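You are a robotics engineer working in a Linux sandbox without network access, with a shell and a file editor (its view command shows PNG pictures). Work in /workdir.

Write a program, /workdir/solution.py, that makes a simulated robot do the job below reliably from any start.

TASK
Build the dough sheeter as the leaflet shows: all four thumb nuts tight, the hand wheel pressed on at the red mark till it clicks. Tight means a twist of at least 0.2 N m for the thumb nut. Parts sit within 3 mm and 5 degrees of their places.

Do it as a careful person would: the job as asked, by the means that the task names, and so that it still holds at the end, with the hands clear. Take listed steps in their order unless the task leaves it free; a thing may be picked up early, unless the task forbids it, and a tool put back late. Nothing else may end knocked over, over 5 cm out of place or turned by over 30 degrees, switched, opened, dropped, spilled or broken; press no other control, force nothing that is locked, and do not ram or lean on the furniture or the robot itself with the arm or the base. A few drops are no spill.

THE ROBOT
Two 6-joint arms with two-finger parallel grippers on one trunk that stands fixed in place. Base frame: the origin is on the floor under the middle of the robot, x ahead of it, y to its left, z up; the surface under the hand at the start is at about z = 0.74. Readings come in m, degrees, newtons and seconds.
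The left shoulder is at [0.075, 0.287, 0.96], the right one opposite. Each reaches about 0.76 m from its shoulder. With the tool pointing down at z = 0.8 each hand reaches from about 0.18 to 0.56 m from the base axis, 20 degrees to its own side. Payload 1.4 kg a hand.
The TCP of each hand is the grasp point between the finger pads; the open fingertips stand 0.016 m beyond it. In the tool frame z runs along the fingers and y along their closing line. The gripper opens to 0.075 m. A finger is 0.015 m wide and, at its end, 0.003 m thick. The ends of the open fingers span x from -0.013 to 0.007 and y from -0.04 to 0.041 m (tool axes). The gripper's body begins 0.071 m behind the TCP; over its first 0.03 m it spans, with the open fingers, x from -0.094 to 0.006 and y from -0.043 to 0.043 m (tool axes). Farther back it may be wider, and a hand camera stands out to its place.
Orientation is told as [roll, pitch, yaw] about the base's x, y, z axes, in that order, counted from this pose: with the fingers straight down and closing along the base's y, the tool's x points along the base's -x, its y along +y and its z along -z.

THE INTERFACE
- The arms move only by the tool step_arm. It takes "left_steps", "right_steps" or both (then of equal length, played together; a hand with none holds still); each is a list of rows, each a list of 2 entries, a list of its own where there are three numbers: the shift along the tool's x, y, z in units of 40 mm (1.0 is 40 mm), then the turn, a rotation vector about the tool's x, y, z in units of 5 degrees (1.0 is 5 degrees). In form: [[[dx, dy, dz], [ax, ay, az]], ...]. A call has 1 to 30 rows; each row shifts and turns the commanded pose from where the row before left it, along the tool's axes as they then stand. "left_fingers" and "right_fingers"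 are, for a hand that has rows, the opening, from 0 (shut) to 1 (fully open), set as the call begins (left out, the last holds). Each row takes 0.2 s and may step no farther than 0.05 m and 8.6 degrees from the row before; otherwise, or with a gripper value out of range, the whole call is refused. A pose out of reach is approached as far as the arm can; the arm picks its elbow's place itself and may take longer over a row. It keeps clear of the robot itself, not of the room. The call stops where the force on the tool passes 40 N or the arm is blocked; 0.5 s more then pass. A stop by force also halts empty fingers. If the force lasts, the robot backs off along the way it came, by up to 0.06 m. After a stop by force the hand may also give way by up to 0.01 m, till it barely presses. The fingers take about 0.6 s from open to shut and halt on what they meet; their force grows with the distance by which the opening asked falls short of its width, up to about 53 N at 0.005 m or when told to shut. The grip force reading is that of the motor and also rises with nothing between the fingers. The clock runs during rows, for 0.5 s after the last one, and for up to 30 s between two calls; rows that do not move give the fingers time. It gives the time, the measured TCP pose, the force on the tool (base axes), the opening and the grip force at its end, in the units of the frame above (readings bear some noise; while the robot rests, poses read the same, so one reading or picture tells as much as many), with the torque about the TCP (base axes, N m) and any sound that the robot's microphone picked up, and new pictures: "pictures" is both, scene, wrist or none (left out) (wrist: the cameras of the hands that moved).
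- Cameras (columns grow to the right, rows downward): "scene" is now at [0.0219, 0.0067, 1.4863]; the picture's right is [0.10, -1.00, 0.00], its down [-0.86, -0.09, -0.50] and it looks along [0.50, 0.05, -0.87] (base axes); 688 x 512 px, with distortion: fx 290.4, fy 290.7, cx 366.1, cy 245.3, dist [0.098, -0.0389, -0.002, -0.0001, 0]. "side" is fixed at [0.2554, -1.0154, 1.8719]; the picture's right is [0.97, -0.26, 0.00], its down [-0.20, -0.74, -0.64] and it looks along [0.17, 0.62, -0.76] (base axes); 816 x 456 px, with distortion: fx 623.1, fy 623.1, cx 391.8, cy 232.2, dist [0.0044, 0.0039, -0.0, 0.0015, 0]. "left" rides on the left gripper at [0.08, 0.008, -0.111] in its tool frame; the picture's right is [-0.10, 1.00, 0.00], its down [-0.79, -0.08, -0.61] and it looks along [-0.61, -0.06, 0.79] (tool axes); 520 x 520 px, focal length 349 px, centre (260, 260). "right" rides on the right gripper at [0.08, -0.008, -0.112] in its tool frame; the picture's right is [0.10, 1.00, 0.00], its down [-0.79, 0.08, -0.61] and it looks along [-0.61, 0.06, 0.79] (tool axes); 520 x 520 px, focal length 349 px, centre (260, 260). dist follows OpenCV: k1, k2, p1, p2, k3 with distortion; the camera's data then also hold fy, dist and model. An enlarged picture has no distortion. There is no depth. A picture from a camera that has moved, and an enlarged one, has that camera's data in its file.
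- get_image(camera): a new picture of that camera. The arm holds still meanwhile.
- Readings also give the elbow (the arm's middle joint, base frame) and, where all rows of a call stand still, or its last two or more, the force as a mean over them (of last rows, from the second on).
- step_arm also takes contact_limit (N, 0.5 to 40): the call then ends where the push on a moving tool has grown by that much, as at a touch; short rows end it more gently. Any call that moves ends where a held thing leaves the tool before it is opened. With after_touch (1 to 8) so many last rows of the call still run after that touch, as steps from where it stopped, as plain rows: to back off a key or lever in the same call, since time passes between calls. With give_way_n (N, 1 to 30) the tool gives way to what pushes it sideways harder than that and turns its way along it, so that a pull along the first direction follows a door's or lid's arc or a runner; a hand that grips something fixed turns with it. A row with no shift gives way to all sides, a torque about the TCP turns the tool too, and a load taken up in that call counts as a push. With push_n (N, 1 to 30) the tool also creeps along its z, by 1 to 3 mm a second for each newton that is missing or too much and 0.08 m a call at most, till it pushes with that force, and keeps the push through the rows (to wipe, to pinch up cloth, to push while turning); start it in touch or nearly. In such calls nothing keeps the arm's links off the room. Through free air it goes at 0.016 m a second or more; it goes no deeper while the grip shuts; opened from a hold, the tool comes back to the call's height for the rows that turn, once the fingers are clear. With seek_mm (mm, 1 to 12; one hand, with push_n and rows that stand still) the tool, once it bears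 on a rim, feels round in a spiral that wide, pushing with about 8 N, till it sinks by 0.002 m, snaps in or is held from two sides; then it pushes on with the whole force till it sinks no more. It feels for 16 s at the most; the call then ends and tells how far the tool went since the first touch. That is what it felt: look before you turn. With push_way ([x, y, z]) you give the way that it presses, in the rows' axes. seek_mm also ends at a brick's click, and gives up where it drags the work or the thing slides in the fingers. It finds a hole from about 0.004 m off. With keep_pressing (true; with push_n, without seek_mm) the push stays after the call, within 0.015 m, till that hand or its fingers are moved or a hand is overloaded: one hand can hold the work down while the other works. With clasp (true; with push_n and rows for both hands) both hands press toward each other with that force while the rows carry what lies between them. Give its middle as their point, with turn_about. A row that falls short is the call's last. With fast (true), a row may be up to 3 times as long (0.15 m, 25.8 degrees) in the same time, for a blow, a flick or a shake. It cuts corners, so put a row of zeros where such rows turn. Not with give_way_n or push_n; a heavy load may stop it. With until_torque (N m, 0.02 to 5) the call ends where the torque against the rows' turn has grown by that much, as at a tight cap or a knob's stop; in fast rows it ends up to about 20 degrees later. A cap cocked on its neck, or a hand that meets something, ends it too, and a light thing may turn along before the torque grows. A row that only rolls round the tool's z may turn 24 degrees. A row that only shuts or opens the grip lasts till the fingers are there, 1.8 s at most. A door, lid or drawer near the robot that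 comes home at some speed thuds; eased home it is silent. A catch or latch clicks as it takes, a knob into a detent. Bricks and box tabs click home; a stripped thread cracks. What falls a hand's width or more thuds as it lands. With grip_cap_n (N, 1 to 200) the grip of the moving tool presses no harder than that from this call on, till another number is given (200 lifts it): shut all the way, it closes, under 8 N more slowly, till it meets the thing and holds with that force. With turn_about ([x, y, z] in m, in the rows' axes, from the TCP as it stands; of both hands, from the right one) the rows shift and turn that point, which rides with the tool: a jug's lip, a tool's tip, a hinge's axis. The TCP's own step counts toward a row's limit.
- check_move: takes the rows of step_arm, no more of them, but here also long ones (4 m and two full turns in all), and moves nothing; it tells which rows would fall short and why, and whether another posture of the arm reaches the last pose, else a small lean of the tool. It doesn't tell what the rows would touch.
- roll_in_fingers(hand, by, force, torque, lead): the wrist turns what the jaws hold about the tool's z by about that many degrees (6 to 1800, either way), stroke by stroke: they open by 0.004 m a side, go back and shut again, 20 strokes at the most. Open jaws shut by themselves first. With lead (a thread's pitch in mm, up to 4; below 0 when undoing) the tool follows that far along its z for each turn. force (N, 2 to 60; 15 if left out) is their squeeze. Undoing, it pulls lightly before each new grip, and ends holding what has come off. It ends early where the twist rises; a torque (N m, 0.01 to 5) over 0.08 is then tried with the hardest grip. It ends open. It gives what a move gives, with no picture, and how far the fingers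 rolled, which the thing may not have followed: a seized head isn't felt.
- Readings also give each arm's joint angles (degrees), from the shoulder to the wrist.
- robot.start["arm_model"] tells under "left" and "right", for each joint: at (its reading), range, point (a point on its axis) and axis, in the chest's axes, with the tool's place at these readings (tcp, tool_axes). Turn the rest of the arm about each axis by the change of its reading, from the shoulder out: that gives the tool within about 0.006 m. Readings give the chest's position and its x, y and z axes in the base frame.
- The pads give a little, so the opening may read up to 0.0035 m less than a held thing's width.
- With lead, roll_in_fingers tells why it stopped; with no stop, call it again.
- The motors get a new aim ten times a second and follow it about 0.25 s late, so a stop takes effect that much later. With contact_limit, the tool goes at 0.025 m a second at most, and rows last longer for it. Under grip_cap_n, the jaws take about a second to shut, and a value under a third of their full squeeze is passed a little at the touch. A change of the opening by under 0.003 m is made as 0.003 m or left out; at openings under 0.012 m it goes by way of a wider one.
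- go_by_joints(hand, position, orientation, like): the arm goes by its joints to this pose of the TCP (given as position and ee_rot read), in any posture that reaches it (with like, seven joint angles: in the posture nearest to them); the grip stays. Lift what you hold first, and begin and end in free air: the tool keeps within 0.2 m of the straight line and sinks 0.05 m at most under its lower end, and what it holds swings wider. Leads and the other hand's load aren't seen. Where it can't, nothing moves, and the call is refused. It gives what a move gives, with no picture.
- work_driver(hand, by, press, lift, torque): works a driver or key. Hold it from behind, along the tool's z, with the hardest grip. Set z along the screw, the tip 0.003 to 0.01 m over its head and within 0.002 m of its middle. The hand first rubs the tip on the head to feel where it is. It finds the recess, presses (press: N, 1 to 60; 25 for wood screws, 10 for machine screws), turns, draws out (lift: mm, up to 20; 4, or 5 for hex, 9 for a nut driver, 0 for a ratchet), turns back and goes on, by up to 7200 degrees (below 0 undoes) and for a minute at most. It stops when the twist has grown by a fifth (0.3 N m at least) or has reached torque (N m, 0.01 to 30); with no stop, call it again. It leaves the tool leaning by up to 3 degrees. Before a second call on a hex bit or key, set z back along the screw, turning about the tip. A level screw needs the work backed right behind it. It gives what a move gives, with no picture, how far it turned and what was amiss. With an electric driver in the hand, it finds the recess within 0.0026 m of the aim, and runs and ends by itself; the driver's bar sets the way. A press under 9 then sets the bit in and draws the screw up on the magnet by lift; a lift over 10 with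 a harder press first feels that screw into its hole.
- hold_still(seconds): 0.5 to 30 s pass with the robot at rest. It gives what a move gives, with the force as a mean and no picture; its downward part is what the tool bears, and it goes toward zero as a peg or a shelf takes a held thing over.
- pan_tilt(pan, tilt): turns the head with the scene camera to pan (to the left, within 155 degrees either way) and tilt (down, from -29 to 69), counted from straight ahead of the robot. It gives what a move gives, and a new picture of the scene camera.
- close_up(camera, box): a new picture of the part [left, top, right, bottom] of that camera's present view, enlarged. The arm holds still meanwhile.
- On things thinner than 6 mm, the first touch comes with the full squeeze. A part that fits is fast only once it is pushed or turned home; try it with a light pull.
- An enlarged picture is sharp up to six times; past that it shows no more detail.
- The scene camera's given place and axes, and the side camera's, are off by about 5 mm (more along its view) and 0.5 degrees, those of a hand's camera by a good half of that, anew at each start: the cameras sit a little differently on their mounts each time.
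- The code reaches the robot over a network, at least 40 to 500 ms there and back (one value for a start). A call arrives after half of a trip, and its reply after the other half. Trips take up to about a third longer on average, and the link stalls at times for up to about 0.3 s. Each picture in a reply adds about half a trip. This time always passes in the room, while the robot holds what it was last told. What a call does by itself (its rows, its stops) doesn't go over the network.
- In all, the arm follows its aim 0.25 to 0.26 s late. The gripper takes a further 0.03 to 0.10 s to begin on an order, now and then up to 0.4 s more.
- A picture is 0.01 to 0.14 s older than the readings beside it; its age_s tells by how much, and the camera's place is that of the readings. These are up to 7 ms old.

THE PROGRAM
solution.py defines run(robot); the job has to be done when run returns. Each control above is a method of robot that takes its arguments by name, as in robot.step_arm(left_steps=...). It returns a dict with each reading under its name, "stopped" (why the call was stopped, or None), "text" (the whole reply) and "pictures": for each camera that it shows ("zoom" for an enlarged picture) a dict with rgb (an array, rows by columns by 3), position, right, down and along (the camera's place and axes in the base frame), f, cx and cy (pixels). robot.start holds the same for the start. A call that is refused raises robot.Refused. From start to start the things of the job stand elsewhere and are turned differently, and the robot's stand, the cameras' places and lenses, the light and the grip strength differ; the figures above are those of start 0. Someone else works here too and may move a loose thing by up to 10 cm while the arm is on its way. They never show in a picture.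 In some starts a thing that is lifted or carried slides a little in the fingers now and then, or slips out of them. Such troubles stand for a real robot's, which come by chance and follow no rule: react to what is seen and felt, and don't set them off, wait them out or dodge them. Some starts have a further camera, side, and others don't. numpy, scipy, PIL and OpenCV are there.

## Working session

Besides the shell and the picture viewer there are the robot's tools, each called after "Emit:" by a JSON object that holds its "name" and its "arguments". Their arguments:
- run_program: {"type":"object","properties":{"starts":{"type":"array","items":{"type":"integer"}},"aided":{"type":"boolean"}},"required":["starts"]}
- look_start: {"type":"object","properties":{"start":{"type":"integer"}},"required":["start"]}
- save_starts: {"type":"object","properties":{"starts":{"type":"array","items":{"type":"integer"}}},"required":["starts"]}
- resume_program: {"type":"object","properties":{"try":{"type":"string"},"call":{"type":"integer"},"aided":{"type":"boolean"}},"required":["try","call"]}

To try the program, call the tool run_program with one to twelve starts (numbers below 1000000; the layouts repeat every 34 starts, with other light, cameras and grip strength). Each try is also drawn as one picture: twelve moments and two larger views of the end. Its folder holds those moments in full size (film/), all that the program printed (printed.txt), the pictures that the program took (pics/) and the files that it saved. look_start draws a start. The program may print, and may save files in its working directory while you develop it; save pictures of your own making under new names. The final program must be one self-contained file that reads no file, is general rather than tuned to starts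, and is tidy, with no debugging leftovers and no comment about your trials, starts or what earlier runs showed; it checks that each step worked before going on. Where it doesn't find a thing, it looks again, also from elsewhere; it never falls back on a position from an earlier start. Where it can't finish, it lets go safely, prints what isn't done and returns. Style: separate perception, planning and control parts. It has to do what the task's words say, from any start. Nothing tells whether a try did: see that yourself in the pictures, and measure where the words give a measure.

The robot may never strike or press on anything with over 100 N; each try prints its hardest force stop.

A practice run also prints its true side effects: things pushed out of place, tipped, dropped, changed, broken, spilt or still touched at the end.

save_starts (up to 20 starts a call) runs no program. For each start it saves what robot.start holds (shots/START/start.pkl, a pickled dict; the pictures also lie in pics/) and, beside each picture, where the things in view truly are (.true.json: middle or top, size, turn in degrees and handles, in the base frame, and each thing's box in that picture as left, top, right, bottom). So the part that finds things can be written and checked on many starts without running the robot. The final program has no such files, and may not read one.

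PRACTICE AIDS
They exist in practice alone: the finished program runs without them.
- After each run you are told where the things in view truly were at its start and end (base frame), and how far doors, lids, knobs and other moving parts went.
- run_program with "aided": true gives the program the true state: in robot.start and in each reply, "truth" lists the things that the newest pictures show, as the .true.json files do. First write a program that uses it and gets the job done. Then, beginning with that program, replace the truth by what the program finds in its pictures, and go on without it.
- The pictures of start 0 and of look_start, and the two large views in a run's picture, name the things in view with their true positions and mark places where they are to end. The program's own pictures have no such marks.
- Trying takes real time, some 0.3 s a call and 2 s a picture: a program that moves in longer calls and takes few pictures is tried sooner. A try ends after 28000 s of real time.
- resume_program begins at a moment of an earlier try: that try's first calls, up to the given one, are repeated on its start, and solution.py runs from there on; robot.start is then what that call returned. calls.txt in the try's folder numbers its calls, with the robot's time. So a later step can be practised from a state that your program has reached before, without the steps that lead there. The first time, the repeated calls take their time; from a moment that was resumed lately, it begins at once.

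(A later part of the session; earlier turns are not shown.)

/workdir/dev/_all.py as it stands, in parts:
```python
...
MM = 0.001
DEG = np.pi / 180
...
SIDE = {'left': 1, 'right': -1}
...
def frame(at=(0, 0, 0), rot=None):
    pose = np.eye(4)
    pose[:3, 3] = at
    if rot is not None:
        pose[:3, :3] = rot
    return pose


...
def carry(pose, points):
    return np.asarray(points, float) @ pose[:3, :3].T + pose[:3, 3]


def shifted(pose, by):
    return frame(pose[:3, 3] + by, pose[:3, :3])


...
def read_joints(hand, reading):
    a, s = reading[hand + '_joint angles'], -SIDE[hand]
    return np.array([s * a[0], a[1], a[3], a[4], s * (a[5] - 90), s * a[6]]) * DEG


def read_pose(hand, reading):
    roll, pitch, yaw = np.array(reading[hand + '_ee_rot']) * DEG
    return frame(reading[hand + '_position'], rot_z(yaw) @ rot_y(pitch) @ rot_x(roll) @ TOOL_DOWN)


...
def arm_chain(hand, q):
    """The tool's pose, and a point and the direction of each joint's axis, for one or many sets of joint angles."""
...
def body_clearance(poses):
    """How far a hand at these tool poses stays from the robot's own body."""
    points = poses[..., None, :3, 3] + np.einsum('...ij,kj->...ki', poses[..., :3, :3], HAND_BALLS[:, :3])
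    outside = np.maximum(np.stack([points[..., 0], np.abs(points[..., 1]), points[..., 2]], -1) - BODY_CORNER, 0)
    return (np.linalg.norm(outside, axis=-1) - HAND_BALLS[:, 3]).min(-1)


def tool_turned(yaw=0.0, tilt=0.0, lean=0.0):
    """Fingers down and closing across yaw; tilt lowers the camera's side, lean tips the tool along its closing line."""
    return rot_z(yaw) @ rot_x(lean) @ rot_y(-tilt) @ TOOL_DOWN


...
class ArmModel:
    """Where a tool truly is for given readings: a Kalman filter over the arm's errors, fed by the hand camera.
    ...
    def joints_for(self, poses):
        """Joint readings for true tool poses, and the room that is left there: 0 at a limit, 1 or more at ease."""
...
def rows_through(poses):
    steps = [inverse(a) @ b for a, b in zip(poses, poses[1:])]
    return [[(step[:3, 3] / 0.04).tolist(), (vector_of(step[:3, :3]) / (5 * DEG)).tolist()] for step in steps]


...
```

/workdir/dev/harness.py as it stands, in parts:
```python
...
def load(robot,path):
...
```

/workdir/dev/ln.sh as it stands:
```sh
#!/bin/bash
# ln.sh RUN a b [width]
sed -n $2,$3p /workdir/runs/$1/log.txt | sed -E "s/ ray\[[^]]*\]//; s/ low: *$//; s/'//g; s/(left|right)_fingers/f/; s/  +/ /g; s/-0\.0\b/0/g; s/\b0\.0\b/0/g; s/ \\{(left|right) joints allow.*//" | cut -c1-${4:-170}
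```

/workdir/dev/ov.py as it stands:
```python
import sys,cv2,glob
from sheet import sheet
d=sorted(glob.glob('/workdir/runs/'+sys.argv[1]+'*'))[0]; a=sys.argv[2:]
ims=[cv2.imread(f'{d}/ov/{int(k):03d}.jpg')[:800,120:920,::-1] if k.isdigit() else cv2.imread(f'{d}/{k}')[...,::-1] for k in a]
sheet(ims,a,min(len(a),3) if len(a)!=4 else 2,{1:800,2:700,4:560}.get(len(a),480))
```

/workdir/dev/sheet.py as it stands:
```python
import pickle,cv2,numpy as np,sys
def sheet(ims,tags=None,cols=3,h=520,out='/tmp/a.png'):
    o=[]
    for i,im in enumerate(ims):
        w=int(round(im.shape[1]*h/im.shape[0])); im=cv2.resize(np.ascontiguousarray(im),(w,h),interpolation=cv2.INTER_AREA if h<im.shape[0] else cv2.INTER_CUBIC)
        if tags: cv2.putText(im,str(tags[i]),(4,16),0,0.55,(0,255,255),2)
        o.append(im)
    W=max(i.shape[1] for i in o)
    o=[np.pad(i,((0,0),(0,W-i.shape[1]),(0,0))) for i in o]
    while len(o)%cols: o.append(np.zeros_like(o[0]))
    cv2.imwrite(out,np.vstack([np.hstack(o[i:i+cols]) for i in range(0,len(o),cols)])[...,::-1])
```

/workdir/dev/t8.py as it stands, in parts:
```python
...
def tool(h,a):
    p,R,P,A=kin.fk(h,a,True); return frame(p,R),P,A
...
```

```bash
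cd /workdir; dev/ln.sh 029_start1 907 932; echo ....; dev/ln.sh 029_start12 724 748; echo ....; dev/ln.sh 029_start5 203 222
```

```text
 glide [0 0 50.0][0 0 0] left [-0.5 0.9 -0.4][0 0.1 0.1]
 look180 l ok1 tool[0.1 0 -0.3][0.1 0 0] EST-TRUE[12.5 -2.9 0] last0.59 B0.88
CHECKPOINT 15 call 591
COMPLETE thumb nut 3
TAKE left nut[318 44 740] cost0.3 drop0 final1 grasp[-2 0 21][0.31 0.00 -0.95]
 #592 843s(2) l n8 [296.4 29.2 837.9] [-3.8 -20.4 1.0] F [1 -1 -1] T [0.02 0.01 0.00] w39.7 g0 f=40.2 
 look181 l ok1 tool[0.8 -0.2 0.3][-0.1 -0.1 0] focus0.88[0.4 0.4 0][0 0 0] EST-TRUE[-1.4 -51.0 0] B0.88 low: blo0.48
 #594 845s(2) l n7 [296.8 28.6 783.6] [-3.9 -20.5 0.7] F [-0 1 0] T [0.05 -0.01 0.03] w39.7 g0 
 glide [0.9 0.4 -54.6][0 0 -0.3] left [0.3 0 -0.6][0.1 0 0]
 look182 l ok1 tool[0.5 -0.9 0.2][-0.1 -0.1 0] focus0.90[0.5 -0.1 0][0 0 0] EST-TRUE[-0.8 -51.1 0] B0.88
 #596 847s(1) l n5 [296.8 28.7 783.7] [-3.9 -20.5 0.7] F [0 -0 0] T [0.00 -0.01 -0.03] w39.7 g0 {left hand out of reach, approached as far as the arm can: "row 2 (row 2: 
 glide [0.3 0.8 -16.7][0.3 0.1 0] left [0.3 0.7 -16.8][0.2 0.1 0]
 #597 848s(1) l n4 [296.8 28.7 783.6] [-3.9 -20.5 0.7] F [0 1 1] T [-0.02 0.01 0.01] w39.7 g0 {left hand out of reach, approached as far as the arm can: "row 2 (row 2: th
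 glide [0.3 0.7 -16.8][0.2 0.1 0] left [0.4 0.7 -16.7][0.2 0.1 0]
 #598 849s(1) l n4 [296.8 28.7 783.6] [-3.9 -20.5 0.7] F [0 0 1] T [0.00 -0.02 0.04] w39.7 g0 {left hand out of reach, approached as far as the arm can: "row 2 (row 2: th
 glide [0.4 0.7 -16.7][0.2 0.1 0] left [0.4 0.7 -16.7][0.2 0.1 0]
SETBACK in take the hand does not get to the part
WITHDRAW
 #599 851s(2) l n7 [296.7 30.3 831.0] [-3.8 -20.5 0.5] F [1 1 -0] T [-0.01 -0.06 -0.02] w39.7 g0 
 glide [0 0 50.0][0 0 0] left [0.7 -1.2 2.9][-0.1 -0.1 0.2]
 #600 856s(4) l n22 [69.7 497.9 1004.5] [0.1 -1.2 87.2] F [0 1 1] T [-0.01 0.00 0.04] w39.7 g0 
SURVEY thumb nut 3
WORLD missing {} [(lea, l, [708 208 733]), (bas, l, [462 117 740]), (whe, l, [651 -226 740]), (nut, l, [319 44 740]), (nut, l, [333 92 740]), (cra, l, [488 399 740])]
TAKE left nut[333 92 740] cost0.5 drop0 final1 grasp[-2 0 21][0.31 0.00 -0.95]
 #609 863s(5) l n21 [314.1 79.2 838.1] [-3.4 -21.0 0.4] F [-0 0 1] T [-0.02 0.03 -0.01] w39.7 g0 f=40.2 
 look183 l ok1 tool[1.0 -0.2 0.6][-0.1 -0.2 -0.1] focus0.84[0.5 0.1 0][0 0 0] EST-TRUE[13.2 -3.4 0] B0.90
....
 #474 798s(2) l n7 [425.4 -1.7 934.4] [-2.9 -11.2 8.6] F [-2 -0 -1] T [0.00 0.01 -0.02] w33.8 g0 
 glide [0 0 50.0][0 0 0] left [-0.6 0 -0.9][0.2 0.2 -0.1]
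 look161 l ok1 tool[-0.1 -0.2 0.3][0.1 -0.1 0] EST-TRUE[-1.2 3.8 0] last0.88 B0.92
CHECKPOINT 15 call 475
COMPLETE thumb nut 3
TAKE left nut[289 106 740] cost0.2 drop0 final1 grasp[-2 0 21][0.31 0.00 -0.95]
 #476 801s(3) l n8 [284.5 94.6 833.9] [-2.3 -18.5 -0.3] F [1 0 -1] T [0.00 0.03 -0.02] w39.8 g0 f=40.2 
 look162 l ok1 tool[0.7 0.1 0.4][-0.1 -0.1 0.3] focus0.93[0.3 -0.3 0][0 0 0] EST-TRUE[-137.7 100.3 -120.0] B0.90
 #478 804s(2) l n7 [285.0 92.4 785.9] [-2.4 -18.8 -1.0] F [-1 -0 0] T [0.00 -0.02 -0.01] w39.8 g0 
 glide [0.7 -1.7 -54.1][0 -0.3 -0.5] left [0 0.2 -5.8][0.1 -0.1 0.2]
 look163 l ok1 tool[0.6 -0.3 0.2][-0.1 -0.1 0] focus0.87[0.5 -0.2 0][0 0 0] EST-TRUE[-137.2 100.1 -120.0] B0.84
 #480 806s(2) l n5 [285.0 92.4 785.9] [-2.4 -18.7 -1.0] F [0 0 0] T [-0.02 -0.05 0.00] w39.8 g0 {left hand out of reach, approached as far as the arm can: "row 2 (row 2: 
 glide [-0.1 0.3 -22.0][0.2 0 0.2] left [-0.1 0.3 -22.0][0.2 -0.1 0.2]
 #481 807s(1) l n4 [284.9 92.4 785.9] [-2.4 -18.7 -1.0] F [-0 0 0] T [-0.04 -0.02 0.00] w39.8 g0 {left hand out of reach, approached as far as the arm can: "row 1 (row 1:
 glide [-0.1 0.3 -22.0][0.2 -0.1 0.2] left [0 0.3 -22.0][0.2 -0.1 0.2]
 #482 808s(1) l n4 [284.9 92.5 785.8] [-2.4 -18.7 -1.0] F [-0 1 1] T [0.01 0.00 0.00] w39.8 g0 {left hand out of reach, approached as far as the arm can: "row 1 (row 1: t
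 glide [0 0.3 -22.0][0.2 -0.1 0.2] left [0 0.2 -21.9][0.2 -0.1 0.2]
SETBACK in take the hand does not get to the part
WITHDRAW
 #483 810s(2) l n7 [285.0 93.5 834.3] [-2.3 -18.7 -1.0] F [-0 -1 -1] T [0.00 0.00 -0.02] w39.8 g0 
 glide [0 0 50.0][0 0 0] left [0.4 -0.9 1.5][-0.1 0 0]
 #484 815s(4) l n20 [69.0 499.3 1001.4] [-0.1 -1.1 86.8] F [0 1 -0] T [-0.02 -0.01 0.03] w39.8 g0 
SURVEY thumb nut 3
WORLD missing {} [(lea, l, [656 135 745]), (bas, l, [438 117 740]), (whe, l, [574 -135 740]), (nut, l, [295 171 740]), (nut, l, [290 105 740]), (cra, l, [468 413 740])]
TAKE right nut[290 105 740] cost0.5 drop0 final1 grasp[-3 0 21][0.42 0.00 -0.91]
....
 glide [-0.6 -0.4 -0.7][0.2 0.2 0.1] left [0.1 -0.4 0.1][0.2 0.2 0.2]
 #144 275s(2) l n1 [384.9 -85.6 752.3] [-4.6 -28.0 -88.8] F [1 0 2] T [0.02 0.06 -0.05] w56.7 g59 f=0 
 #145 277s(3) l n7 [384.5 -84.1 799.6] [-5.1 -27.6 -88.5] F [-1 1 -1] T [0.02 -0.03 -0.01] w56.7 g59 
 glide [0 0 50.0][0 0 0] left [0.7 -0.9 2.8][-0.4 -0.4 -0.1]
 look47 l ok1 tool[0.3 0.8 -0.6][0.1 0.1 0.1] grip0.76[-2.7 0.1 1.0][-0.4 -0.2 -0.2] EST-TRUE[0.1 1.8 1.0] tilt1 B0.00
LOWER_ONTO left far dough board cost3.0 drop0 final1 grasp[4 -0 19][-0.52 0.00 -0.86]
 #147 284s(6) l n25 [569.1 190.7 834.8] [0.9 -31.1 -93.5] F [1 -1 -1] T [-0.02 0.03 -0.01] w56.7 g59 
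 look48 l ok1 tool[-3.2 0.7 -0.7][0 0.2 -0.4] grip0.59[-0.4 -1.1 0.8][-1.6 0.2 1.1] EST-TRUE[3.4 0.6 0.5] tilt6 B0.72 low: lea0.43 pla0.04 whe0.44
 #150 287s(2) l n4 [567.7 194.3 811.3] [-3.5 -31.3 -90.8] F [4 0 -1] T [0.00 0.03 0.00] w56.7 g59 
 glide [4.5 3.0 -17.6][-0.2 2.1 0.6] left [5.5 -0.9 7.2][-0.1 -1.5 0.2]
 #151 288s(2) l n1 [579.6 193.3 820.6] [0.4 -31.5 -92.5] F [-2 0 -0] T [-0.01 -0.02 -0.02] w56.7 g59 
 glide [5.5 -0.9 7.2][-0.1 -1.5 0.2] left [-6.5 0.2 -3.4][0.2 1.8 -0.1]
 #152 289s(1) l n1 [572.0 193.4 818.1] [-2.5 -31.4 -91.0] F [2 -0 1] T [0.00 0.02 0.01] w56.7 g59 
 glide [-6.5 0.2 -3.4][0.2 1.8 -0.1] left [0.9 0.1 0][0 -0.6 -0.1]
 look49 l ok0 tool[0 0 0][0 0 0] grip0.40[0.5 0.8 -1.3][0 -0.1 0] EST-TRUE[17.4 1.5 4.9] tilt3 B0.08 low: boa0.40 lea0.35 bas0.09 pla0.06 boa0.42 whe0.31 blo0.46 spa0.28 
SETBACK in lower_onto the part does not sit right in the hand
WITHDRAW
 #155 294s(2) l n4 [569.3 194.5 831.8] [-2.0 -31.4 -91.2] F [-2 -0 -2] T [0.02 0.00 0.03] w56.7 g59 
 glide [-3.9 0.8 15.0][0 0 0] left [-1.3 -0.2 1.1][0 0.4 -0.1]
PUT_DOWN left 
```

```bash
cd /workdir; grep -n "^#26[345] " -A14 runs/029_start2/texts.txt | grep -E "stopped|left_joint|left_elbow|leant|#26" | cut -c1-260; dev/ln.sh 029_start2 990 1112 150 | grep -v "^ glide" | sed -E 's/ T \[[^]]*\]//; s/ \{stops.*//' | awk '!/n1 \[/'
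```

```text
3204:#263 time_s: 475.1
3211-left_joint angles: [29.8, 84.8, 0.0, 34.6, 8.0, 92.3, -91.5]
3212-left_elbow: [0.306, 0.159, 0.9841]
3225:#264 time_s: 477.6
3233-left_joint angles: [29.9, 88.7, 0.0, 30.2, 5.0, 92.8, -91.9]
3234-left_elbow: [0.3061, 0.158, 0.9659]
3248:#265 time_s: 483.3
3255-left_joint angles: [31.0, 70.2, 0.0, 78.8, -31.7, 94.2, -92.3]
3256-left_elbow: [0.29, 0.162, 1.049]
 #633 1183s(3) l n7 [315.0 145.0 780.1] [-1.5 -27.4 1.6] F [0 -0 0] w40.3 g0 {hardest press of base, trunk or arm so far: 31 N, sto
 look202 l ok1 tool[0.8 -1.1 0.3][-0.2 -0.2 -0.1] focus0.95[1.7 0 0.1][0 0 0] EST-TRUE[-81.7 26.7 -119.9] B0.80 low: pla0.29
 #635 1186s(3) l n5 [314.5 142.7 762.6] [-1.3 -26.8 1.3] F [-1 0 1] w40.3 g0 {hardest press of base, trunk or arm so far: 31 N, s
 #639 1192s(5) l n7 [313.7 145.1 813.9] [-1.2 -27.1 1.3] F [1 -0 -2] w25.3 g57 {hardest press of base, trunk or arm so far: 31 N,
 look203 l ok1 tool[0.5 0 -0.2][0 0.3 0.1] grip0.73[3.1 0 -5.0][0.1 1.2 -0.1] EST-TRUE[-87.1 28.1 -66.9] B0.81 low: blo0.17
LOWER_ONTO left thumb nut 4 cost0.5 drop0 final1 grasp[-3 0 21][0.42 0.00 -0.91]
 #641 1198s(6) l n14 [417.4 327.3 899.3] [1.4 -28.1 -2.7] F [-1 1 -1] w25.3 g57 {hardest press of base, trunk or arm so far: 31 N,
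 look204 l ok1 tool[0.1 -0.2 0.3][-0.2 0 0.3] grip0.79[0.1 0 -0.2][-0.1 0 0] EST-TRUE[-59.2 -1.2 18.6] B0.89
 look205 l ok1 tool[-0.3 0 -0.2][0 0.1 0] grip0.87[0 0 -0.1][0 -0.2 0] EST-TRUE[-56.0 0.3 11.6] B0.86
 look206 l ok1 tool[0.1 0.2 0.1][0 0 0.1] grip0.83[0 0 -0.1][0 -0.2 0] EST-TRUE[-54.2 0.9 12.5] B0.87
 look207 l ok1 tool[0 0.2 0.1][0 0 0] grip0.85[0 0 0][0 -0.1 0] EST-TRUE[-54.6 0.6 11.5] B0.87
 #651 1208s(6) l n4 [421.5 328.1 890.9] [1.4 -27.9 -3.2] F [-1 -0 1] w25.3 g57 contact_limit=15 stopped in row 4 (left hand): the
 look208 l ok1 tool[0.2 0.1 0.2][0 0 0] grip0.89[0 0 0][0 -0.1 0] EST-TRUE[-55.4 0.1 10.6] B0.85
PECK_AROUND left 
 #655 1214s(6) l n6 [420.3 328.6 889.5] [1.1 -28.0 -2.9] F [-4 0 16] w25.3 g58 {hardest press of base, trunk or arm so far: 31 N, s
 #656 1216s(6) l n6 [420.5 329.0 889.8] [1.1 -28.0 -2.8] F [-3 -1 14] w25.3 g57 {hardest press of base, trunk or arm so far: 31 N, 
 #657 1218s(6) l n6 [418.7 329.1 889.8] [1.1 -27.9 -2.9] F [-3 -0 12] w25.3 g57 {hardest press of base, trunk or arm so far: 31 N, 
 #658 1220s(9) l n6 [418.3 327.4 889.6] [1.0 -28.0 -3.0] F [-3 -0 15] w25.1 g58 {hardest press of base, trunk or arm so far: 31 N, 
 #659 1223s(7) l n6 [419.4 330.8 885.3] [1.0 -27.9 -2.9] F [-0 -0 -0] w25.1 g57 {hardest press of base, trunk or arm so far: 31 N,
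 look209 l ok1 tool[-0.1 -0.7 -0.1][-0.1 0 0] grip0.89[0 0 0][0 0 0] EST-TRUE[-57.7 1.9 5.0] B0.83
 look210 l ok1 tool[0 0.1 -0.1][0 0 0] grip0.89[0.1 0.1 -0.1][-0.2 0.2 0.1] EST-TRUE[-57.4 1.8 13.6] B0.85
 look211 l ok1 tool[0.1 0.2 0.1][0 0 0.1] grip0.89[0 0 0][0 0 0] EST-TRUE[-54.3 0.9 11.8] B0.86
 #666 1231s(5) l n4 [422.9 329.3 890.8] [1.3 -28.0 -3.4] F [-1 -0 3] w25.1 g57 contact_limit=15 stopped in row 4 (left hand): the f
 look212 l ok1 tool[0.1 0.2 0.2][0 0 0] grip0.85[0 0 0][0 0 0] EST-TRUE[-54.1 1.2 10.5] B0.85
PECK_AROUND left 
 #670 1236s(6) l n6 [423.2 329.2 889.7] [1.3 -27.9 -3.4] F [-3 -0 15] w25.1 g57 {hardest press of base, trunk or arm so far: 31 N
 #671 1238s(7) l n6 [416.9 329.6 889.6] [1.4 -28.2 -3.2] F [-4 -0 14] w25.1 g57 {hardest press of base, trunk or arm so far: 31 N, 
 #672 1240s(8) l n6 [421.2 326.6 889.7] [1.3 -28.1 -3.3] F [-4 -0 14] w25.1 g57 {hardest press of base, trunk or arm so far: 31 N, 
 #673 1242s(8) l n6 [416.4 330.6 889.6] [1.1 -28.1 -3.1] F [-4 -0 17] w25.1 g57 {hardest press of base, trunk or arm so far: 31 N
 #674 1245s(8) l n6 [417.0 328.7 889.2] [1.3 -28.1 -3.3] F [-5 -0 16] w25.1 g57 {hardest press of base, trunk or arm so far: 31 N,
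 #675 1247s(8) l n6 [422.2 331.8 889.7] [1.3 -28.0 -3.1] F [-4 1 16] w25.1 g58 {hardest press of base, trunk or arm so far: 31 N, s
 #676 1249s(8) l n6 [421.9 326.0 889.6] [1.3 -28.2 -3.3] F [-4 -0 16] w25.1 g57 {hardest press of base, trunk or arm so far: 31 N, 
 #677 1251s(8) l n6 [417.5 332.2 889.6] [1.3 -28.1 -3.1] F [-4 -0 16] w25.1 g57 {hardest press of base, trunk or arm so far: 31 N,
 #678 1253s(8) l n6 [417.4 326.5 889.6] [1.3 -28.1 -3.3] F [-5 0 15] w25.1 g57 {hardest press of base, trunk or arm so far: 31 N, s
 #679 1255s(8) l n6 [420.7 332.1 889.3] [1.3 -28.1 -3.1] F [-4 -0 17] w25.1 g56 {hardest press of base, trunk or arm so far: 31 N
 #680 1258s(8) l n6 [420.1 326.2 889.3] [1.3 -28.1 -3.3] F [-5 0 20] w25.1 g57 {hardest press of base, trunk or arm so far: 31 N, s
 #681 1260s(7) l n6 [418.9 333.1 889.4] [1.2 -27.9 -3.0] F [-5 1 18] w25.1 g57 {hardest press of base, trunk or arm so far: 31 N, 
 #682 1261s(6) l n2 [419.6 332.7 893.2] [1.2 -27.9 -3.1] F [-1 -0 -1] w25.1 g57 {hardest press of base, trunk or arm so far: 31 N,
 look213 l ok1 tool[-0.1 -0.4 -0.2][-0.1 0 0.1] grip0.83[0 0 0][0.3 0.2 -0.1] EST-TRUE[-57.8 3.9 12.8] B0.86
 look214 l ok1 tool[0 -0.1 0][0 0 0] grip0.87[0 0 0][0 0 0] EST-TRUE[-54.6 0.1 12.0] B0.86
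 #687 1267s(7) l n5 [422.7 329.2 891.1] [1.3 -28.3 -3.3] F [-1 -1 2] w25.1 g57 contact_limit=15 stopped in row 5 (left hand): the f
 look215 l ok1 tool[0.1 -0.1 0.2][0 0 0] grip0.86[0 0 0][0 0 0] EST-TRUE[-54.5 0.3 10.8] B0.88
PECK_AROUND left 
 #691 1272s(5) l n6 [420.5 329.1 889.5] [1.3 -28.3 -3.2] F [-4 -0 15] w25.1 g56 {hardest press of base, trunk or arm so far: 31 N, 
 #692 1275s(10) l n6 [419.3 331.4 885.6] [1.3 -28.4 -3.1] F [0 0 0] w25.1 g57 {hardest press of base, trunk or arm so far: 31 N, s
 look216 l ok1 tool[0.1 -0.2 0.1][0 0 0] grip0.82[0 0 0][0 0 0] EST-TRUE[-57.9 2.2 5.3] B0.82
SETBACK in lower_onto the part does not go in
WITHDRAW
 #695 1279s(4) l n7 [418.9 331.1 943.4] [1.3 -28.2 -3.1] F [0 0 -1] w25.1 g57 {hardest press of base, trunk or arm so far: 31 N, s
PUT_DOWN left 
 #696 1283s(6) l n14 [319.4 143.9 797.7] [-0.9 -28.4 0.4] F [-0 1 0] w25.1 g57 {hardest press of base, trunk or arm so far: 31 N, 
 look217 l ok1 tool[2.0 -0.6 0.8][-0.2 -0.2 0] grip0.85[0.2 0 -0.2][-0.2 0.4 0.1] EST-TRUE[-82.1 27.0 -82.8] B0.85 low: pla0.43 blo0.30
 #698 1286s(4) l n5 [322.1 144.0 766.7] [-1.7 -28.7 1.5] F [-1 1 -1] w25.1 g57 contact_limit=20 {hardest press of base, trunk or a
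 look218 l ok1 tool[0.6 -0.6 0.4][-0.1 -0.1 0] grip0.91[0 0 0.2][0 0.2 0] EST-TRUE[-78.7 26.8 -113.5] B0.80
 #700 1289s(3) l n4 [319.9 143.9 763.7] [-2.0 -29.3 2.0] F [-2 0 1] w25.1 g57 contact_limit=15 stopped in row 4 (left hand): the f
 #702 1293s(2) l n7 [320.0 144.1 812.8] [-2.0 -29.3 1.9] F [1 0 -0] w40.2 g0 {hardest press of base, trunk or arm so far: 31 N, sto
 #703 1298s(5) l n19 [68.8 498.3 1003.1] [0.2 -1.0 87.1] F [-1 -1 -1] w40.2 g0 {hardest press of base, trunk or arm so far: 31 N,
SURVEY thumb nut 4
WORLD missing {} [(lea, l, [718 262 745]), (bas, l, [443 219 740]), (whe, l, [583 -109 740]), (nut, l, [323 147 740]), (cra, l, [453 452 740])]
TAKE left nut[323 147 740] cost2.2 drop0 final1 grasp[-0 0 20][0.00 0.00 -1.00]
 #712 1312s(6) l n30 [341.8 266.5 874.8] [2.2 -0.1 -92.9] F [-1 0 -0] w40.2 g0 f=40.2 {hardest press of base, trunk or arm so far:
 #713 1315s(3) l n8 [322.3 146.1 832.5] [2.0 0.7 -133.9] F [-0 0 -0] w40.2 g0 f=40.2 {hardest press of base, trunk or arm so far: 
 look219 l ok1 tool[2.4 -1.2 1.1][-0.2 -0.6 0.3] focus0.94[3.3 -0.2 0][0 0 0] EST-TRUE[-77.6 26.6 -120.0] B0.76
 #715 1318s(3) l n7 [321.9 145.4 776.5] [2.0 0.7 -134.4] F [-1 1 0] w40.2 g0 {hardest press of base, trunk or arm so far: 31 N, sto
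 look220 l ok1 tool[1.1 -1.1 0][-0.2 -0.1 0.1] focus0.83[-0.4 -0.4 0][0 0 0] EST-TRUE[-78.0 26.3 -120.0] B0.64
 #717 1321s(3) l n4 [320.7 146.8 767.5] [1.2 1.0 -134.7] F [-7 -1 28] w39.8 g0 {hardest press of base, trunk or arm so far: 31 N
SETBACK in take the hand met something
WITHDRAW
 #719 1325s(5) l n7 [321.5 148.3 814.6] [0.5 1.1 -134.7] F [1 -0 -1] w40.2 g0 {hardest press of base, trunk or arm so far: 31 N, s
```

```bash
cd /workdir; grep -m1 "out of reach" runs/029_start1/texts.txt | cut -c1-700;  grep -m1 "out of reach" runs/029_start12/texts.txt | cut -c1-700; grep -n "hardest press" runs/029_start2/log.txt | head -2 | cut -c1-420; grep -E "stopped" runs/029_start2/texts.txt | grep -v "force on the tool\|None" | cut -c1-250 | sort | uniq -c | sort -rn | head; grep -E "^#717 " -A25 runs/029_start2/texts.txt | cut -c1-200 | head -30
```

```text
left hand out of reach, approached as far as the arm can: row 2 (row 2: the arm would meet the robot's body; short by 0.003 m and 0.0 degrees)
left hand out of reach, approached as far as the arm can: row 2 (row 2: the arm would meet the robot's body; short by 0.003 m and 0.0 degrees)
440:  #288 543s(10) l n26 [642.8 9.4 763.1] [63.4 3.6 -118.0] F [2 -1 1] T [-0.02 -0.06 0.02] w0.0 g40 push_n=8 stopped in row 26 (left hand): the arm was blocked (forearm on something outside); the commanded pose is now the measured one {'the left forearm leant on something, up to 39 N': '', 'hardest press of base, trunk or arm so far': '31 N', 'stops so far': 2}
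441:  #289 545s(3) l n7 [640.1 12.2 802.1] [61.7 3.7 -118.2] F [2 0 -1] T [0.01 0.00 -0.01] w0.0 g40   {'the left forearm leant on something, up to 14 N': '', 'hardest press of base, trunk or arm so far': '31 N', 'stops so far': 2}
      1 stopped in row 26 (left hand): the arm was blocked (forearm on something outside); the commanded pose is now the measured one
      1 stopped in row 24 (left hand): the arm was blocked (forearm on something outside); the commanded pose is now the measured one
#717 time_s: 1320.8
left_position: [0.3207, 0.1468, 0.7675]
left_ee_rot: [1.2, 1.0, -134.7]
left_wrist_force: [-7.1, -1.4, 27.6]
left_torque: [-0.38, -0.42, -0.09]
left_gripper_width: 0.0398
left_grasp_force: 0.1
left_joint angles: [39.2, 24.1, 0.0, 129.9, 24.7, 90.9, -95.4]
left_elbow: [0.159, 0.2188, 1.201]
right_position: [0.068, -0.4985, 1.0056]
right_ee_rot: [-0.1, -1.3, -87.3]
right_wrist_force: [0.1, -0.1, -0.2]
right_torque: [0.02, -0.01, 0.03]
right_gripper_width: 0.0326
right_grasp_force: 0.1
right_joint angles: [-87.6, -7.3, 0.0, 105.4, 80.7, 90.1, -0.3]
right_elbow: [0.0591, -0.2859, 1.2221]
left joints allow a turn about the tool's z of: [20.0, -220.0]
chest position: [-0.0003, -0.0004, 0.9601]
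chest axes: [[1.0, 0.0, 0.0005], [0.0, 1.0, 0.0002], [-0.0005, -0.0002, 1.0]]
head pan, tilt: [8.0, 56.1]
hardest press of base, trunk or arm so far: 31 N
stops so far: 2
#718 time_s: 1322.2
left_position: [0.3213, 0.1463, 0.7695]
left_ee_rot: [1.0, 1.3, -134.7]
```

```bash
cd /workdir; cd dev; python3 ov.py 029_start2 202 203 208 209 219 220; cd ..
```

```text
(no output)
```

View /tmp/a.png

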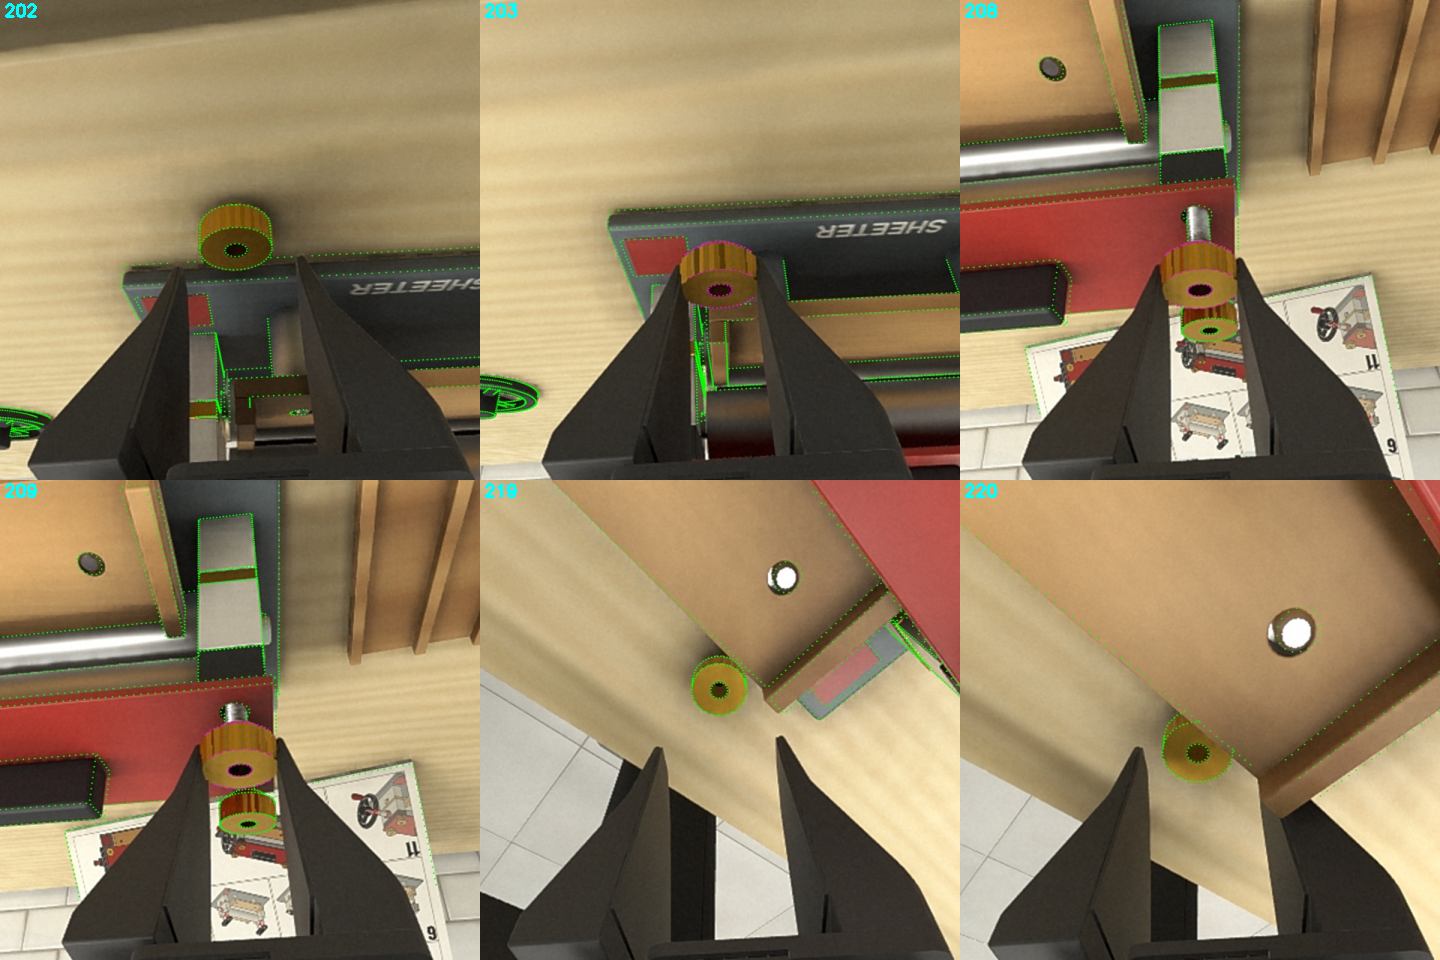

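```bash
cd /workdir; ls dev; cat > solution.py <<'E'
import sys
sys.path.insert(0,'/workdir/dev')
from core import *
import re
def run(robot):
    rng=np.random.default_rng(0); out=[]
    for n in range(260):
        hand='left' if n%2 else 'right'
        cur=read_pose(hand,robot.start)
        rot=tool_turned(rng.uniform(-100,100)*DEG if n%3 else rng.uniform(-25,25)*DEG,rng.uniform(-25,48)*DEG,rng.choice([0,0,rng.uniform(-20,20)])*DEG)
        z=rng.choice([0.76,0.77,0.79,0.82,0.86,0.9]); y=SIDE[hand]*rng.uniform(-0.05,0.5)
        P=[frame((0.42-0.01*k,y,z),rot) for k in range(27)]
        room=ArmModel(hand).joints_for(P[0])[1]
        if room<0.1: continue
        mid=frame((0.40,y,0.95),rot)
        try: r=robot.check_move(**{hand+'_steps':rows_through([cur,mid]+P)})
        except robot.Refused as e: continue
        out.append((hand,np.array(P),r['text']))
    pickle.dump(out,open('probe.pkl','wb')); print(len(out)); print(out[0][2][:900])
E
```

```text
__pycache__
_all.py
build.py
cl.sh
core.py
ed.py
h1.py
harness.py
kin.py
lg.sh
ln.sh
main_dev.py
main_noscrew.py
mk.sh
models0.py
ov.py
p1.py
p2.py
sheet.py
sv.py
t1.py
t10.py
t11.py
t12.py
t13.py
t2.py
t3.py
t4.py
t5.py
t6.py
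t7.py
t8.py
t9.py
xlib.py
```

Emit:
{"name": "run_program", "arguments": {"starts": [0], "aided": true}}

```text
start 0: the program ran to its end; ended at 75 s after 235 calls; force stops 0; side effects: none; picture: runs/030_start0/film.png
truly, at the start (base frame, m): sheeter base middle [0.45, 0.02, 0.804], turned -90.0 degrees; bearing block middle [0.327, -0.244, 0.758], turned -8.0 degrees; bearing block middle [0.329, -0.348, 0.758], turned 65.0 degrees; bearing block middle [0.512, -0.445, 0.758], turned -31.0 degrees; bearing block middle [0.478, -0.251, 0.758], turned 11.0 degrees; gap spacer middle [0.717, -0.374, 0.744], turned -79.0 degrees; clamp bar middle [0.329, -0.482, 0.748], turned -32.0 degrees; dough board middle [0.606, 0.082, 0.749], turned 86.0 degrees; gap spacer middle [0.431, -0.144, 0.744], turned 94.0 degrees; clamp bar middle [0.444, -0.384, 0.748], turned -174.0 degrees; dough board middle [0.629, -0.11, 0.749], turned -90.0 degrees; plain roller middle [0.416, 0.286, 0.766], turned -90.0 degrees; drive roller middle [0.431, 0.209, 0.766], turned -90.0 degrees; roller guard middle [0.407, 0.492, 0.754], turned -143.0 degrees; thumb nut middle [0.304, 0.126, 0.747], turned -1.0 degrees; thumb nut middle [0.303, 0.017, 0.747], turned 62.0 degrees
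truly, at the end (base frame, m): sheeter base middle [0.45, 0.02, 0.804], turned -90.0 degrees; bearing block middle [0.327, -0.244, 0.758], turned -8.0 degrees; bearing block middle [0.329, -0.348, 0.758], turned 65.0 degrees; bearing block middle [0.512, -0.445, 0.758], turned -31.0 degrees; bearing block middle [0.478, -0.251, 0.758], turned 11.0 degrees; gap spacer middle [0.717, -0.374, 0.744], turned -79.0 degrees; clamp bar middle [0.329, -0.482, 0.748], turned -32.0 degrees; dough board middle [0.606, 0.082, 0.749], turned 86.0 degrees; gap spacer middle [0.431, -0.144, 0.744], turned 94.0 degrees; clamp bar middle [0.444, -0.384, 0.748], turned -174.0 degrees; dough board middle [0.629, -0.11, 0.749], turned -90.0 degrees; plain roller middle [0.416, 0.286, 0.766], turned -90.0 degrees; drive roller middle [0.431, 0.209, 0.766], turned -90.0 degrees; roller guard middle [0.407, 0.492, 0.754], turned -143.0 degrees; thumb nut middle [0.304, 0.126, 0.747], turned -1.0 degrees; thumb nut middle [0.303, 0.017, 0.747], turned 62.0 degrees
235
right hand would fall short: row 27, 28 (row 27: the arm would meet the robot's body; short by 0.005 m and 0.0 degrees; no clear posture reaches the last pose from here; it does with the tool turned by [-24.0, 19.0, 2.0] degrees about the base axes)
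```

```bash
cd /workdir; cat > dev/t14.py <<'E'
from core import *
import re
D=pickle.load(open('/workdir/runs/030_start0/probe.pkl','rb')); P=[]; why=collections.Counter()
for hand,poses,t in D:
    m=re.search(r'\(row (\d+): ([^;]*); short by ([\d.]+) m and ([\d.]+)',t)
    if not m: why['none']+=1; continue
    why[m[2]]+=1
    k=int(m[1])-2
    if 'body' in m[2] and k>0: P.append((hand,shifted(poses[k],(float(m[3]),0,0))))
print(why)
poses=np.array([p for _,p in P]); c=body_clearance(poses)
print(np.percentile(c,[0,5,25,50,75,90,100])*1e3)
pickle.dump(P,open('/tmp/P.pkl','wb'))
for (h,p),cc in sorted(zip(P,c),key=lambda x:-x[1])[:40]:
    cam=carry(p,(0.08,0,-0.111)); print(h[0],np.round(p[:3,3]*1e3),'z',np.round(p[:3,2],2),'x',np.round(p[:3,0],2),'c %.0f'%(cc*1e3),'cam',np.round(cam*1e3))
E
cd dev; python3 t14.py
```

```text
Counter({"the arm would meet the robot's body": 162, 'joint 4 at its end (1 is at the shoulder)': 32, 'none': 19, 'the arm would meet the other arm': 14, 'joint 6 at its end (1 is at the shoulder)': 8})
[-33.     -23.      -7.9142   3.5912  15.8688  36.5923  69.7233]
r [ 269. -225.  900.] z [ 0.61  0.3  -0.74] x [-0.66 -0.32 -0.68] c 70 cam [ 148. -283.  927.]
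r [ 276. -333.  760.] z [ 0.12  0.3  -0.95] x [-0.97 -0.17 -0.17] c 57 cam [ 186. -380.  851.]
r [ 258. -329.  860.] z [ 0.27 -0.03 -0.96] x [-0.96  0.1  -0.27] c 55 cam [ 152. -317.  946.]
l [273. 353. 760.] z [ 0.12  0.3  -0.95] x [-0.99  0.   -0.12] c 54 cam [181. 320. 855.]
r [ 295. -174.  760.] z [ 0.27  0.28 -0.92] x [-0.95 -0.1  -0.31] c 51 cam [ 190. -213.  838.]
r [ 273. -154.  760.] z [ 0.16 -0.04 -0.99] x [-0.95  0.27 -0.16] c 50 cam [ 180. -127.  857.]
r [ 308. -311.  790.] z [ 0.44 -0.06 -0.89] x [-0.87  0.19 -0.45] c 49 cam [ 189. -290.  854.]
l [297. 128. 760.] z [ 0.3   0.08 -0.95] x [-0.92 -0.24 -0.31] c 49 cam [190. 100. 841.]
r [ 251. -263.  860.] z [ 0.28  0.1  -0.95] x [-0.9  -0.32 -0.3 ] c 48 cam [ 148. -300.  942.]
l [294. 409. 760.] z [ 0.27  0.38 -0.88] x [-0.9  -0.22 -0.37] c 46 cam [192. 349. 828.]
r [ 315. -425.  790.] z [ 0.5   0.01 -0.87] x [-0.87 -0.01 -0.5 ] c 46 cam [ 190. -427.  846.]
r [277. -46. 790.] z [ 0.32 -0.11 -0.94] x [-0.89  0.3  -0.34] c 43 cam [170.  -9. 867.]
r [ 259. -418.  770.] z [ 0.16 -0.   -0.99] x [-0.99  0.02 -0.16] c 42 cam [ 162. -416.  866.]
l [255. 263. 860.] z [ 0.6  -0.13 -0.79] x [-0.77  0.16 -0.61] c 42 cam [126. 289. 898.]
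l [305. 294. 760.] z [ 0.38  0.21 -0.9 ] x [-0.92 -0.04 -0.4 ] c 41 cam [189. 267. 828.]
l [305. 113. 760.] z [ 0.39  0.1  -0.92] x [-0.87 -0.3  -0.4 ] c 40 cam [193.  78. 830.]
l [309. 362. 760.] z [ 0.43 -0.21 -0.88] x [-0.9   0.01 -0.44] c 37 cam [190. 387. 822.]
l [314. 417. 770.] z [ 0.49  0.03 -0.87] x [-0.87 -0.06 -0.49] c 36 cam [190. 408. 828.]
l [316. 279. 820.] z [ 0.62 -0.32 -0.72] x [-0.74  0.05 -0.67] c 36 cam [188. 319. 846.]
l [232. 186. 900.] z [ 0.35 -0.36 -0.86] x [-0.61  0.61 -0.5 ] c 34 cam [144. 274. 956.]
r [ 276. -189.  760.] z [ 0.22 -0.19 -0.96] x [-0.72  0.63 -0.29] c 34 cam [ 194. -117.  843.]
r [ 244. -490.  760.] z [ 0.11 -0.2  -0.97] x [-0.47  0.85 -0.23] c 34 cam [ 194. -399.  849.]
l [281.  81. 790.] z [ 0.36 -0.28 -0.89] x [-0.71  0.54 -0.46] c 32 cam [184. 156. 852.]
r [ 233. -304.  860.] z [ 0.07 -0.01 -1.  ] x [-0.98  0.17 -0.07] c 30 cam [ 147. -290.  965.]
r [ 317. -267.  790.] z [ 0.59  0.11 -0.8 ] x [-0.79 -0.15 -0.6 ] c 29 cam [ 189. -291.  831.]
l [316. 158. 820.] z [ 0.67 -0.02 -0.74] x [-0.68  0.39 -0.63] c 29 cam [187. 190. 852.]
l [256. 366. 770.] z [ 0.16  0.17 -0.97] x [-0.67 -0.7  -0.23] c 28 cam [185. 291. 859.]
l [314. 400. 760.] z [ 0.51  0.08 -0.85] x [-0.84 -0.14 -0.52] c 26 cam [190. 380. 813.]
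l [317. 157. 770.] z [ 0.55 -0.13 -0.82] x [-0.83 -0.19 -0.53] c 25 cam [189. 157. 819.]
l [248. 308. 860.] z [ 0.68 -0.29 -0.67] x [-0.62  0.27 -0.74] c 24 cam [123. 361. 875.]
r [ 232. -353.  820.] z [ 0.32 -0.1  -0.94] x [-0.9   0.28 -0.34] c 24 cam [ 124. -320.  897.]
r [ 242. -328.  820.] z [ 0.42 -0.19 -0.89] x [-0.8   0.37 -0.46] c 22 cam [ 131. -277.  881.]
l [264. 381. 760.] z [ 0.2   0.25 -0.95] x [-0.59 -0.74 -0.32] c 22 cam [195. 295. 840.]
r [ 238. -301.  790.] z [ 0.29 -0.02 -0.96] x [-0.95  0.12 -0.29] c 20 cam [ 129. -289.  873.]
l [283. 167. 820.] z [ 0.53  0.36 -0.77] x [-0.36 -0.72 -0.59] c 18 cam [195.  70. 858.]
r [ 221. -239.  860.] z [ 0.06  0.01 -1.  ] x [-0.98 -0.16 -0.06] c 18 cam [ 136. -253.  966.]
r [ 311. -312.  760.] z [ 0.53  0.   -0.85] x [-0.8  -0.33 -0.5 ] c 18 cam [ 188. -339.  814.]
l [279. 351. 760.] z [ 0.31  0.33 -0.89] x [-0.61 -0.65 -0.45] c 17 cam [196. 262. 823.]
r [ 255. -437.  770.] z [ 0.19 -0.3  -0.94] x [-0.5   0.79 -0.35] c 17 cam [ 195. -341.  846.]
l [257.  22. 790.] z [ 0.25 -0.59 -0.77] x [-0.61  0.53 -0.6 ] c 16 cam [181. 129. 828.]
```

```bash
cd /workdir/dev; cat > t15.py <<'E'
from core import *
for a in ([29.8, 84.8, 0.0, 34.6, 8.0, 92.3, -91.5],[29.9, 88.7, 0.0, 30.2, 5.0, 92.8, -91.9],[31.0, 70.2, 0.0, 78.8, -31.7, 94.2, -92.3]):
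    q=read_joints('left',{'left_joint angles':a}); c=arm_chain('left',q); e,k,w=c.pivots[2:5]
    print(np.round(c.pivots[2:5]*1e3),np.round(c.tool[:3,3]*1e3))
    for s in ((478,115,868),(422,115,868)):
        s=np.array(s)*MM
        for A,B in((e,k),(k,w)):
            t=np.clip((s-A)@(B-A)/((B-A)@(B-A)),0,1); d=s-A-t*(B-A); print('  t %.2f'%t,np.round(d*1e3),round(np.linalg.norm(d)*1e3))
E
python3 t15.py; python3 -c "
import cv2,glob
from sheet import sheet
fs=sorted(glob.glob('/workdir/runs/029_start2/film/*')); print(fs)"
```

```text
[[306. 159. 984.]
 [516.  39. 916.]
 [567.   9. 871.]] [706. -12. 772.]
  t 0.78 [  8.  50. -63.] 81
  t 0.00 [-38.  76. -48.] 98
  t 0.59 [ -9.  27. -76.] 81
  t 0.00 [-94.  76. -48.] 130
[[306. 158. 966.]
 [517.  37. 900.]
 [570.   6. 859.]] [715. -17. 769.]
  t 0.75 [ 13.  48. -48.] 69
  t 0.00 [-39.  78. -32.] 93
  t 0.57 [ -4.  26. -61.] 66
  t 0.00 [-95.  78. -32.] 127
[[ 290.  162. 1049.]
 [ 442.   70.  870.]
 [ 499.   36.  836.]] [652.  10. 763.]
  t 1.00 [36. 45. -2.] 57
  t 0.11 [30. 48.  1.] 57
  t 0.89 [ -4.  35. -21.] 41
  t 0.00 [-20.  45.  -2.] 49
['/workdir/runs/029_start2/film/00_0s.png', '/workdir/runs/029_start2/film/01_58s.png', '/workdir/runs/029_start2/film/02_113s.png', '/workdir/runs/029_start2/film/03_172s.png', '/workdir/runs/029_start2/film/04_239s.png', '/workdir/runs/029_start2/film/05_380s.png', '/workdir/runs/029_start2/film/06_530s.png', '/workdir/runs/029_start2/film/07_831s.png', '/workdir/runs/029_start2/film/08_974s.png', '/workdir/runs/029_start2/film/09_1141s.png', '/workdir/runs/029_start2/film/10_1406s.png', '/workdir/runs/029_start2/film/11_1513s.png']
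```

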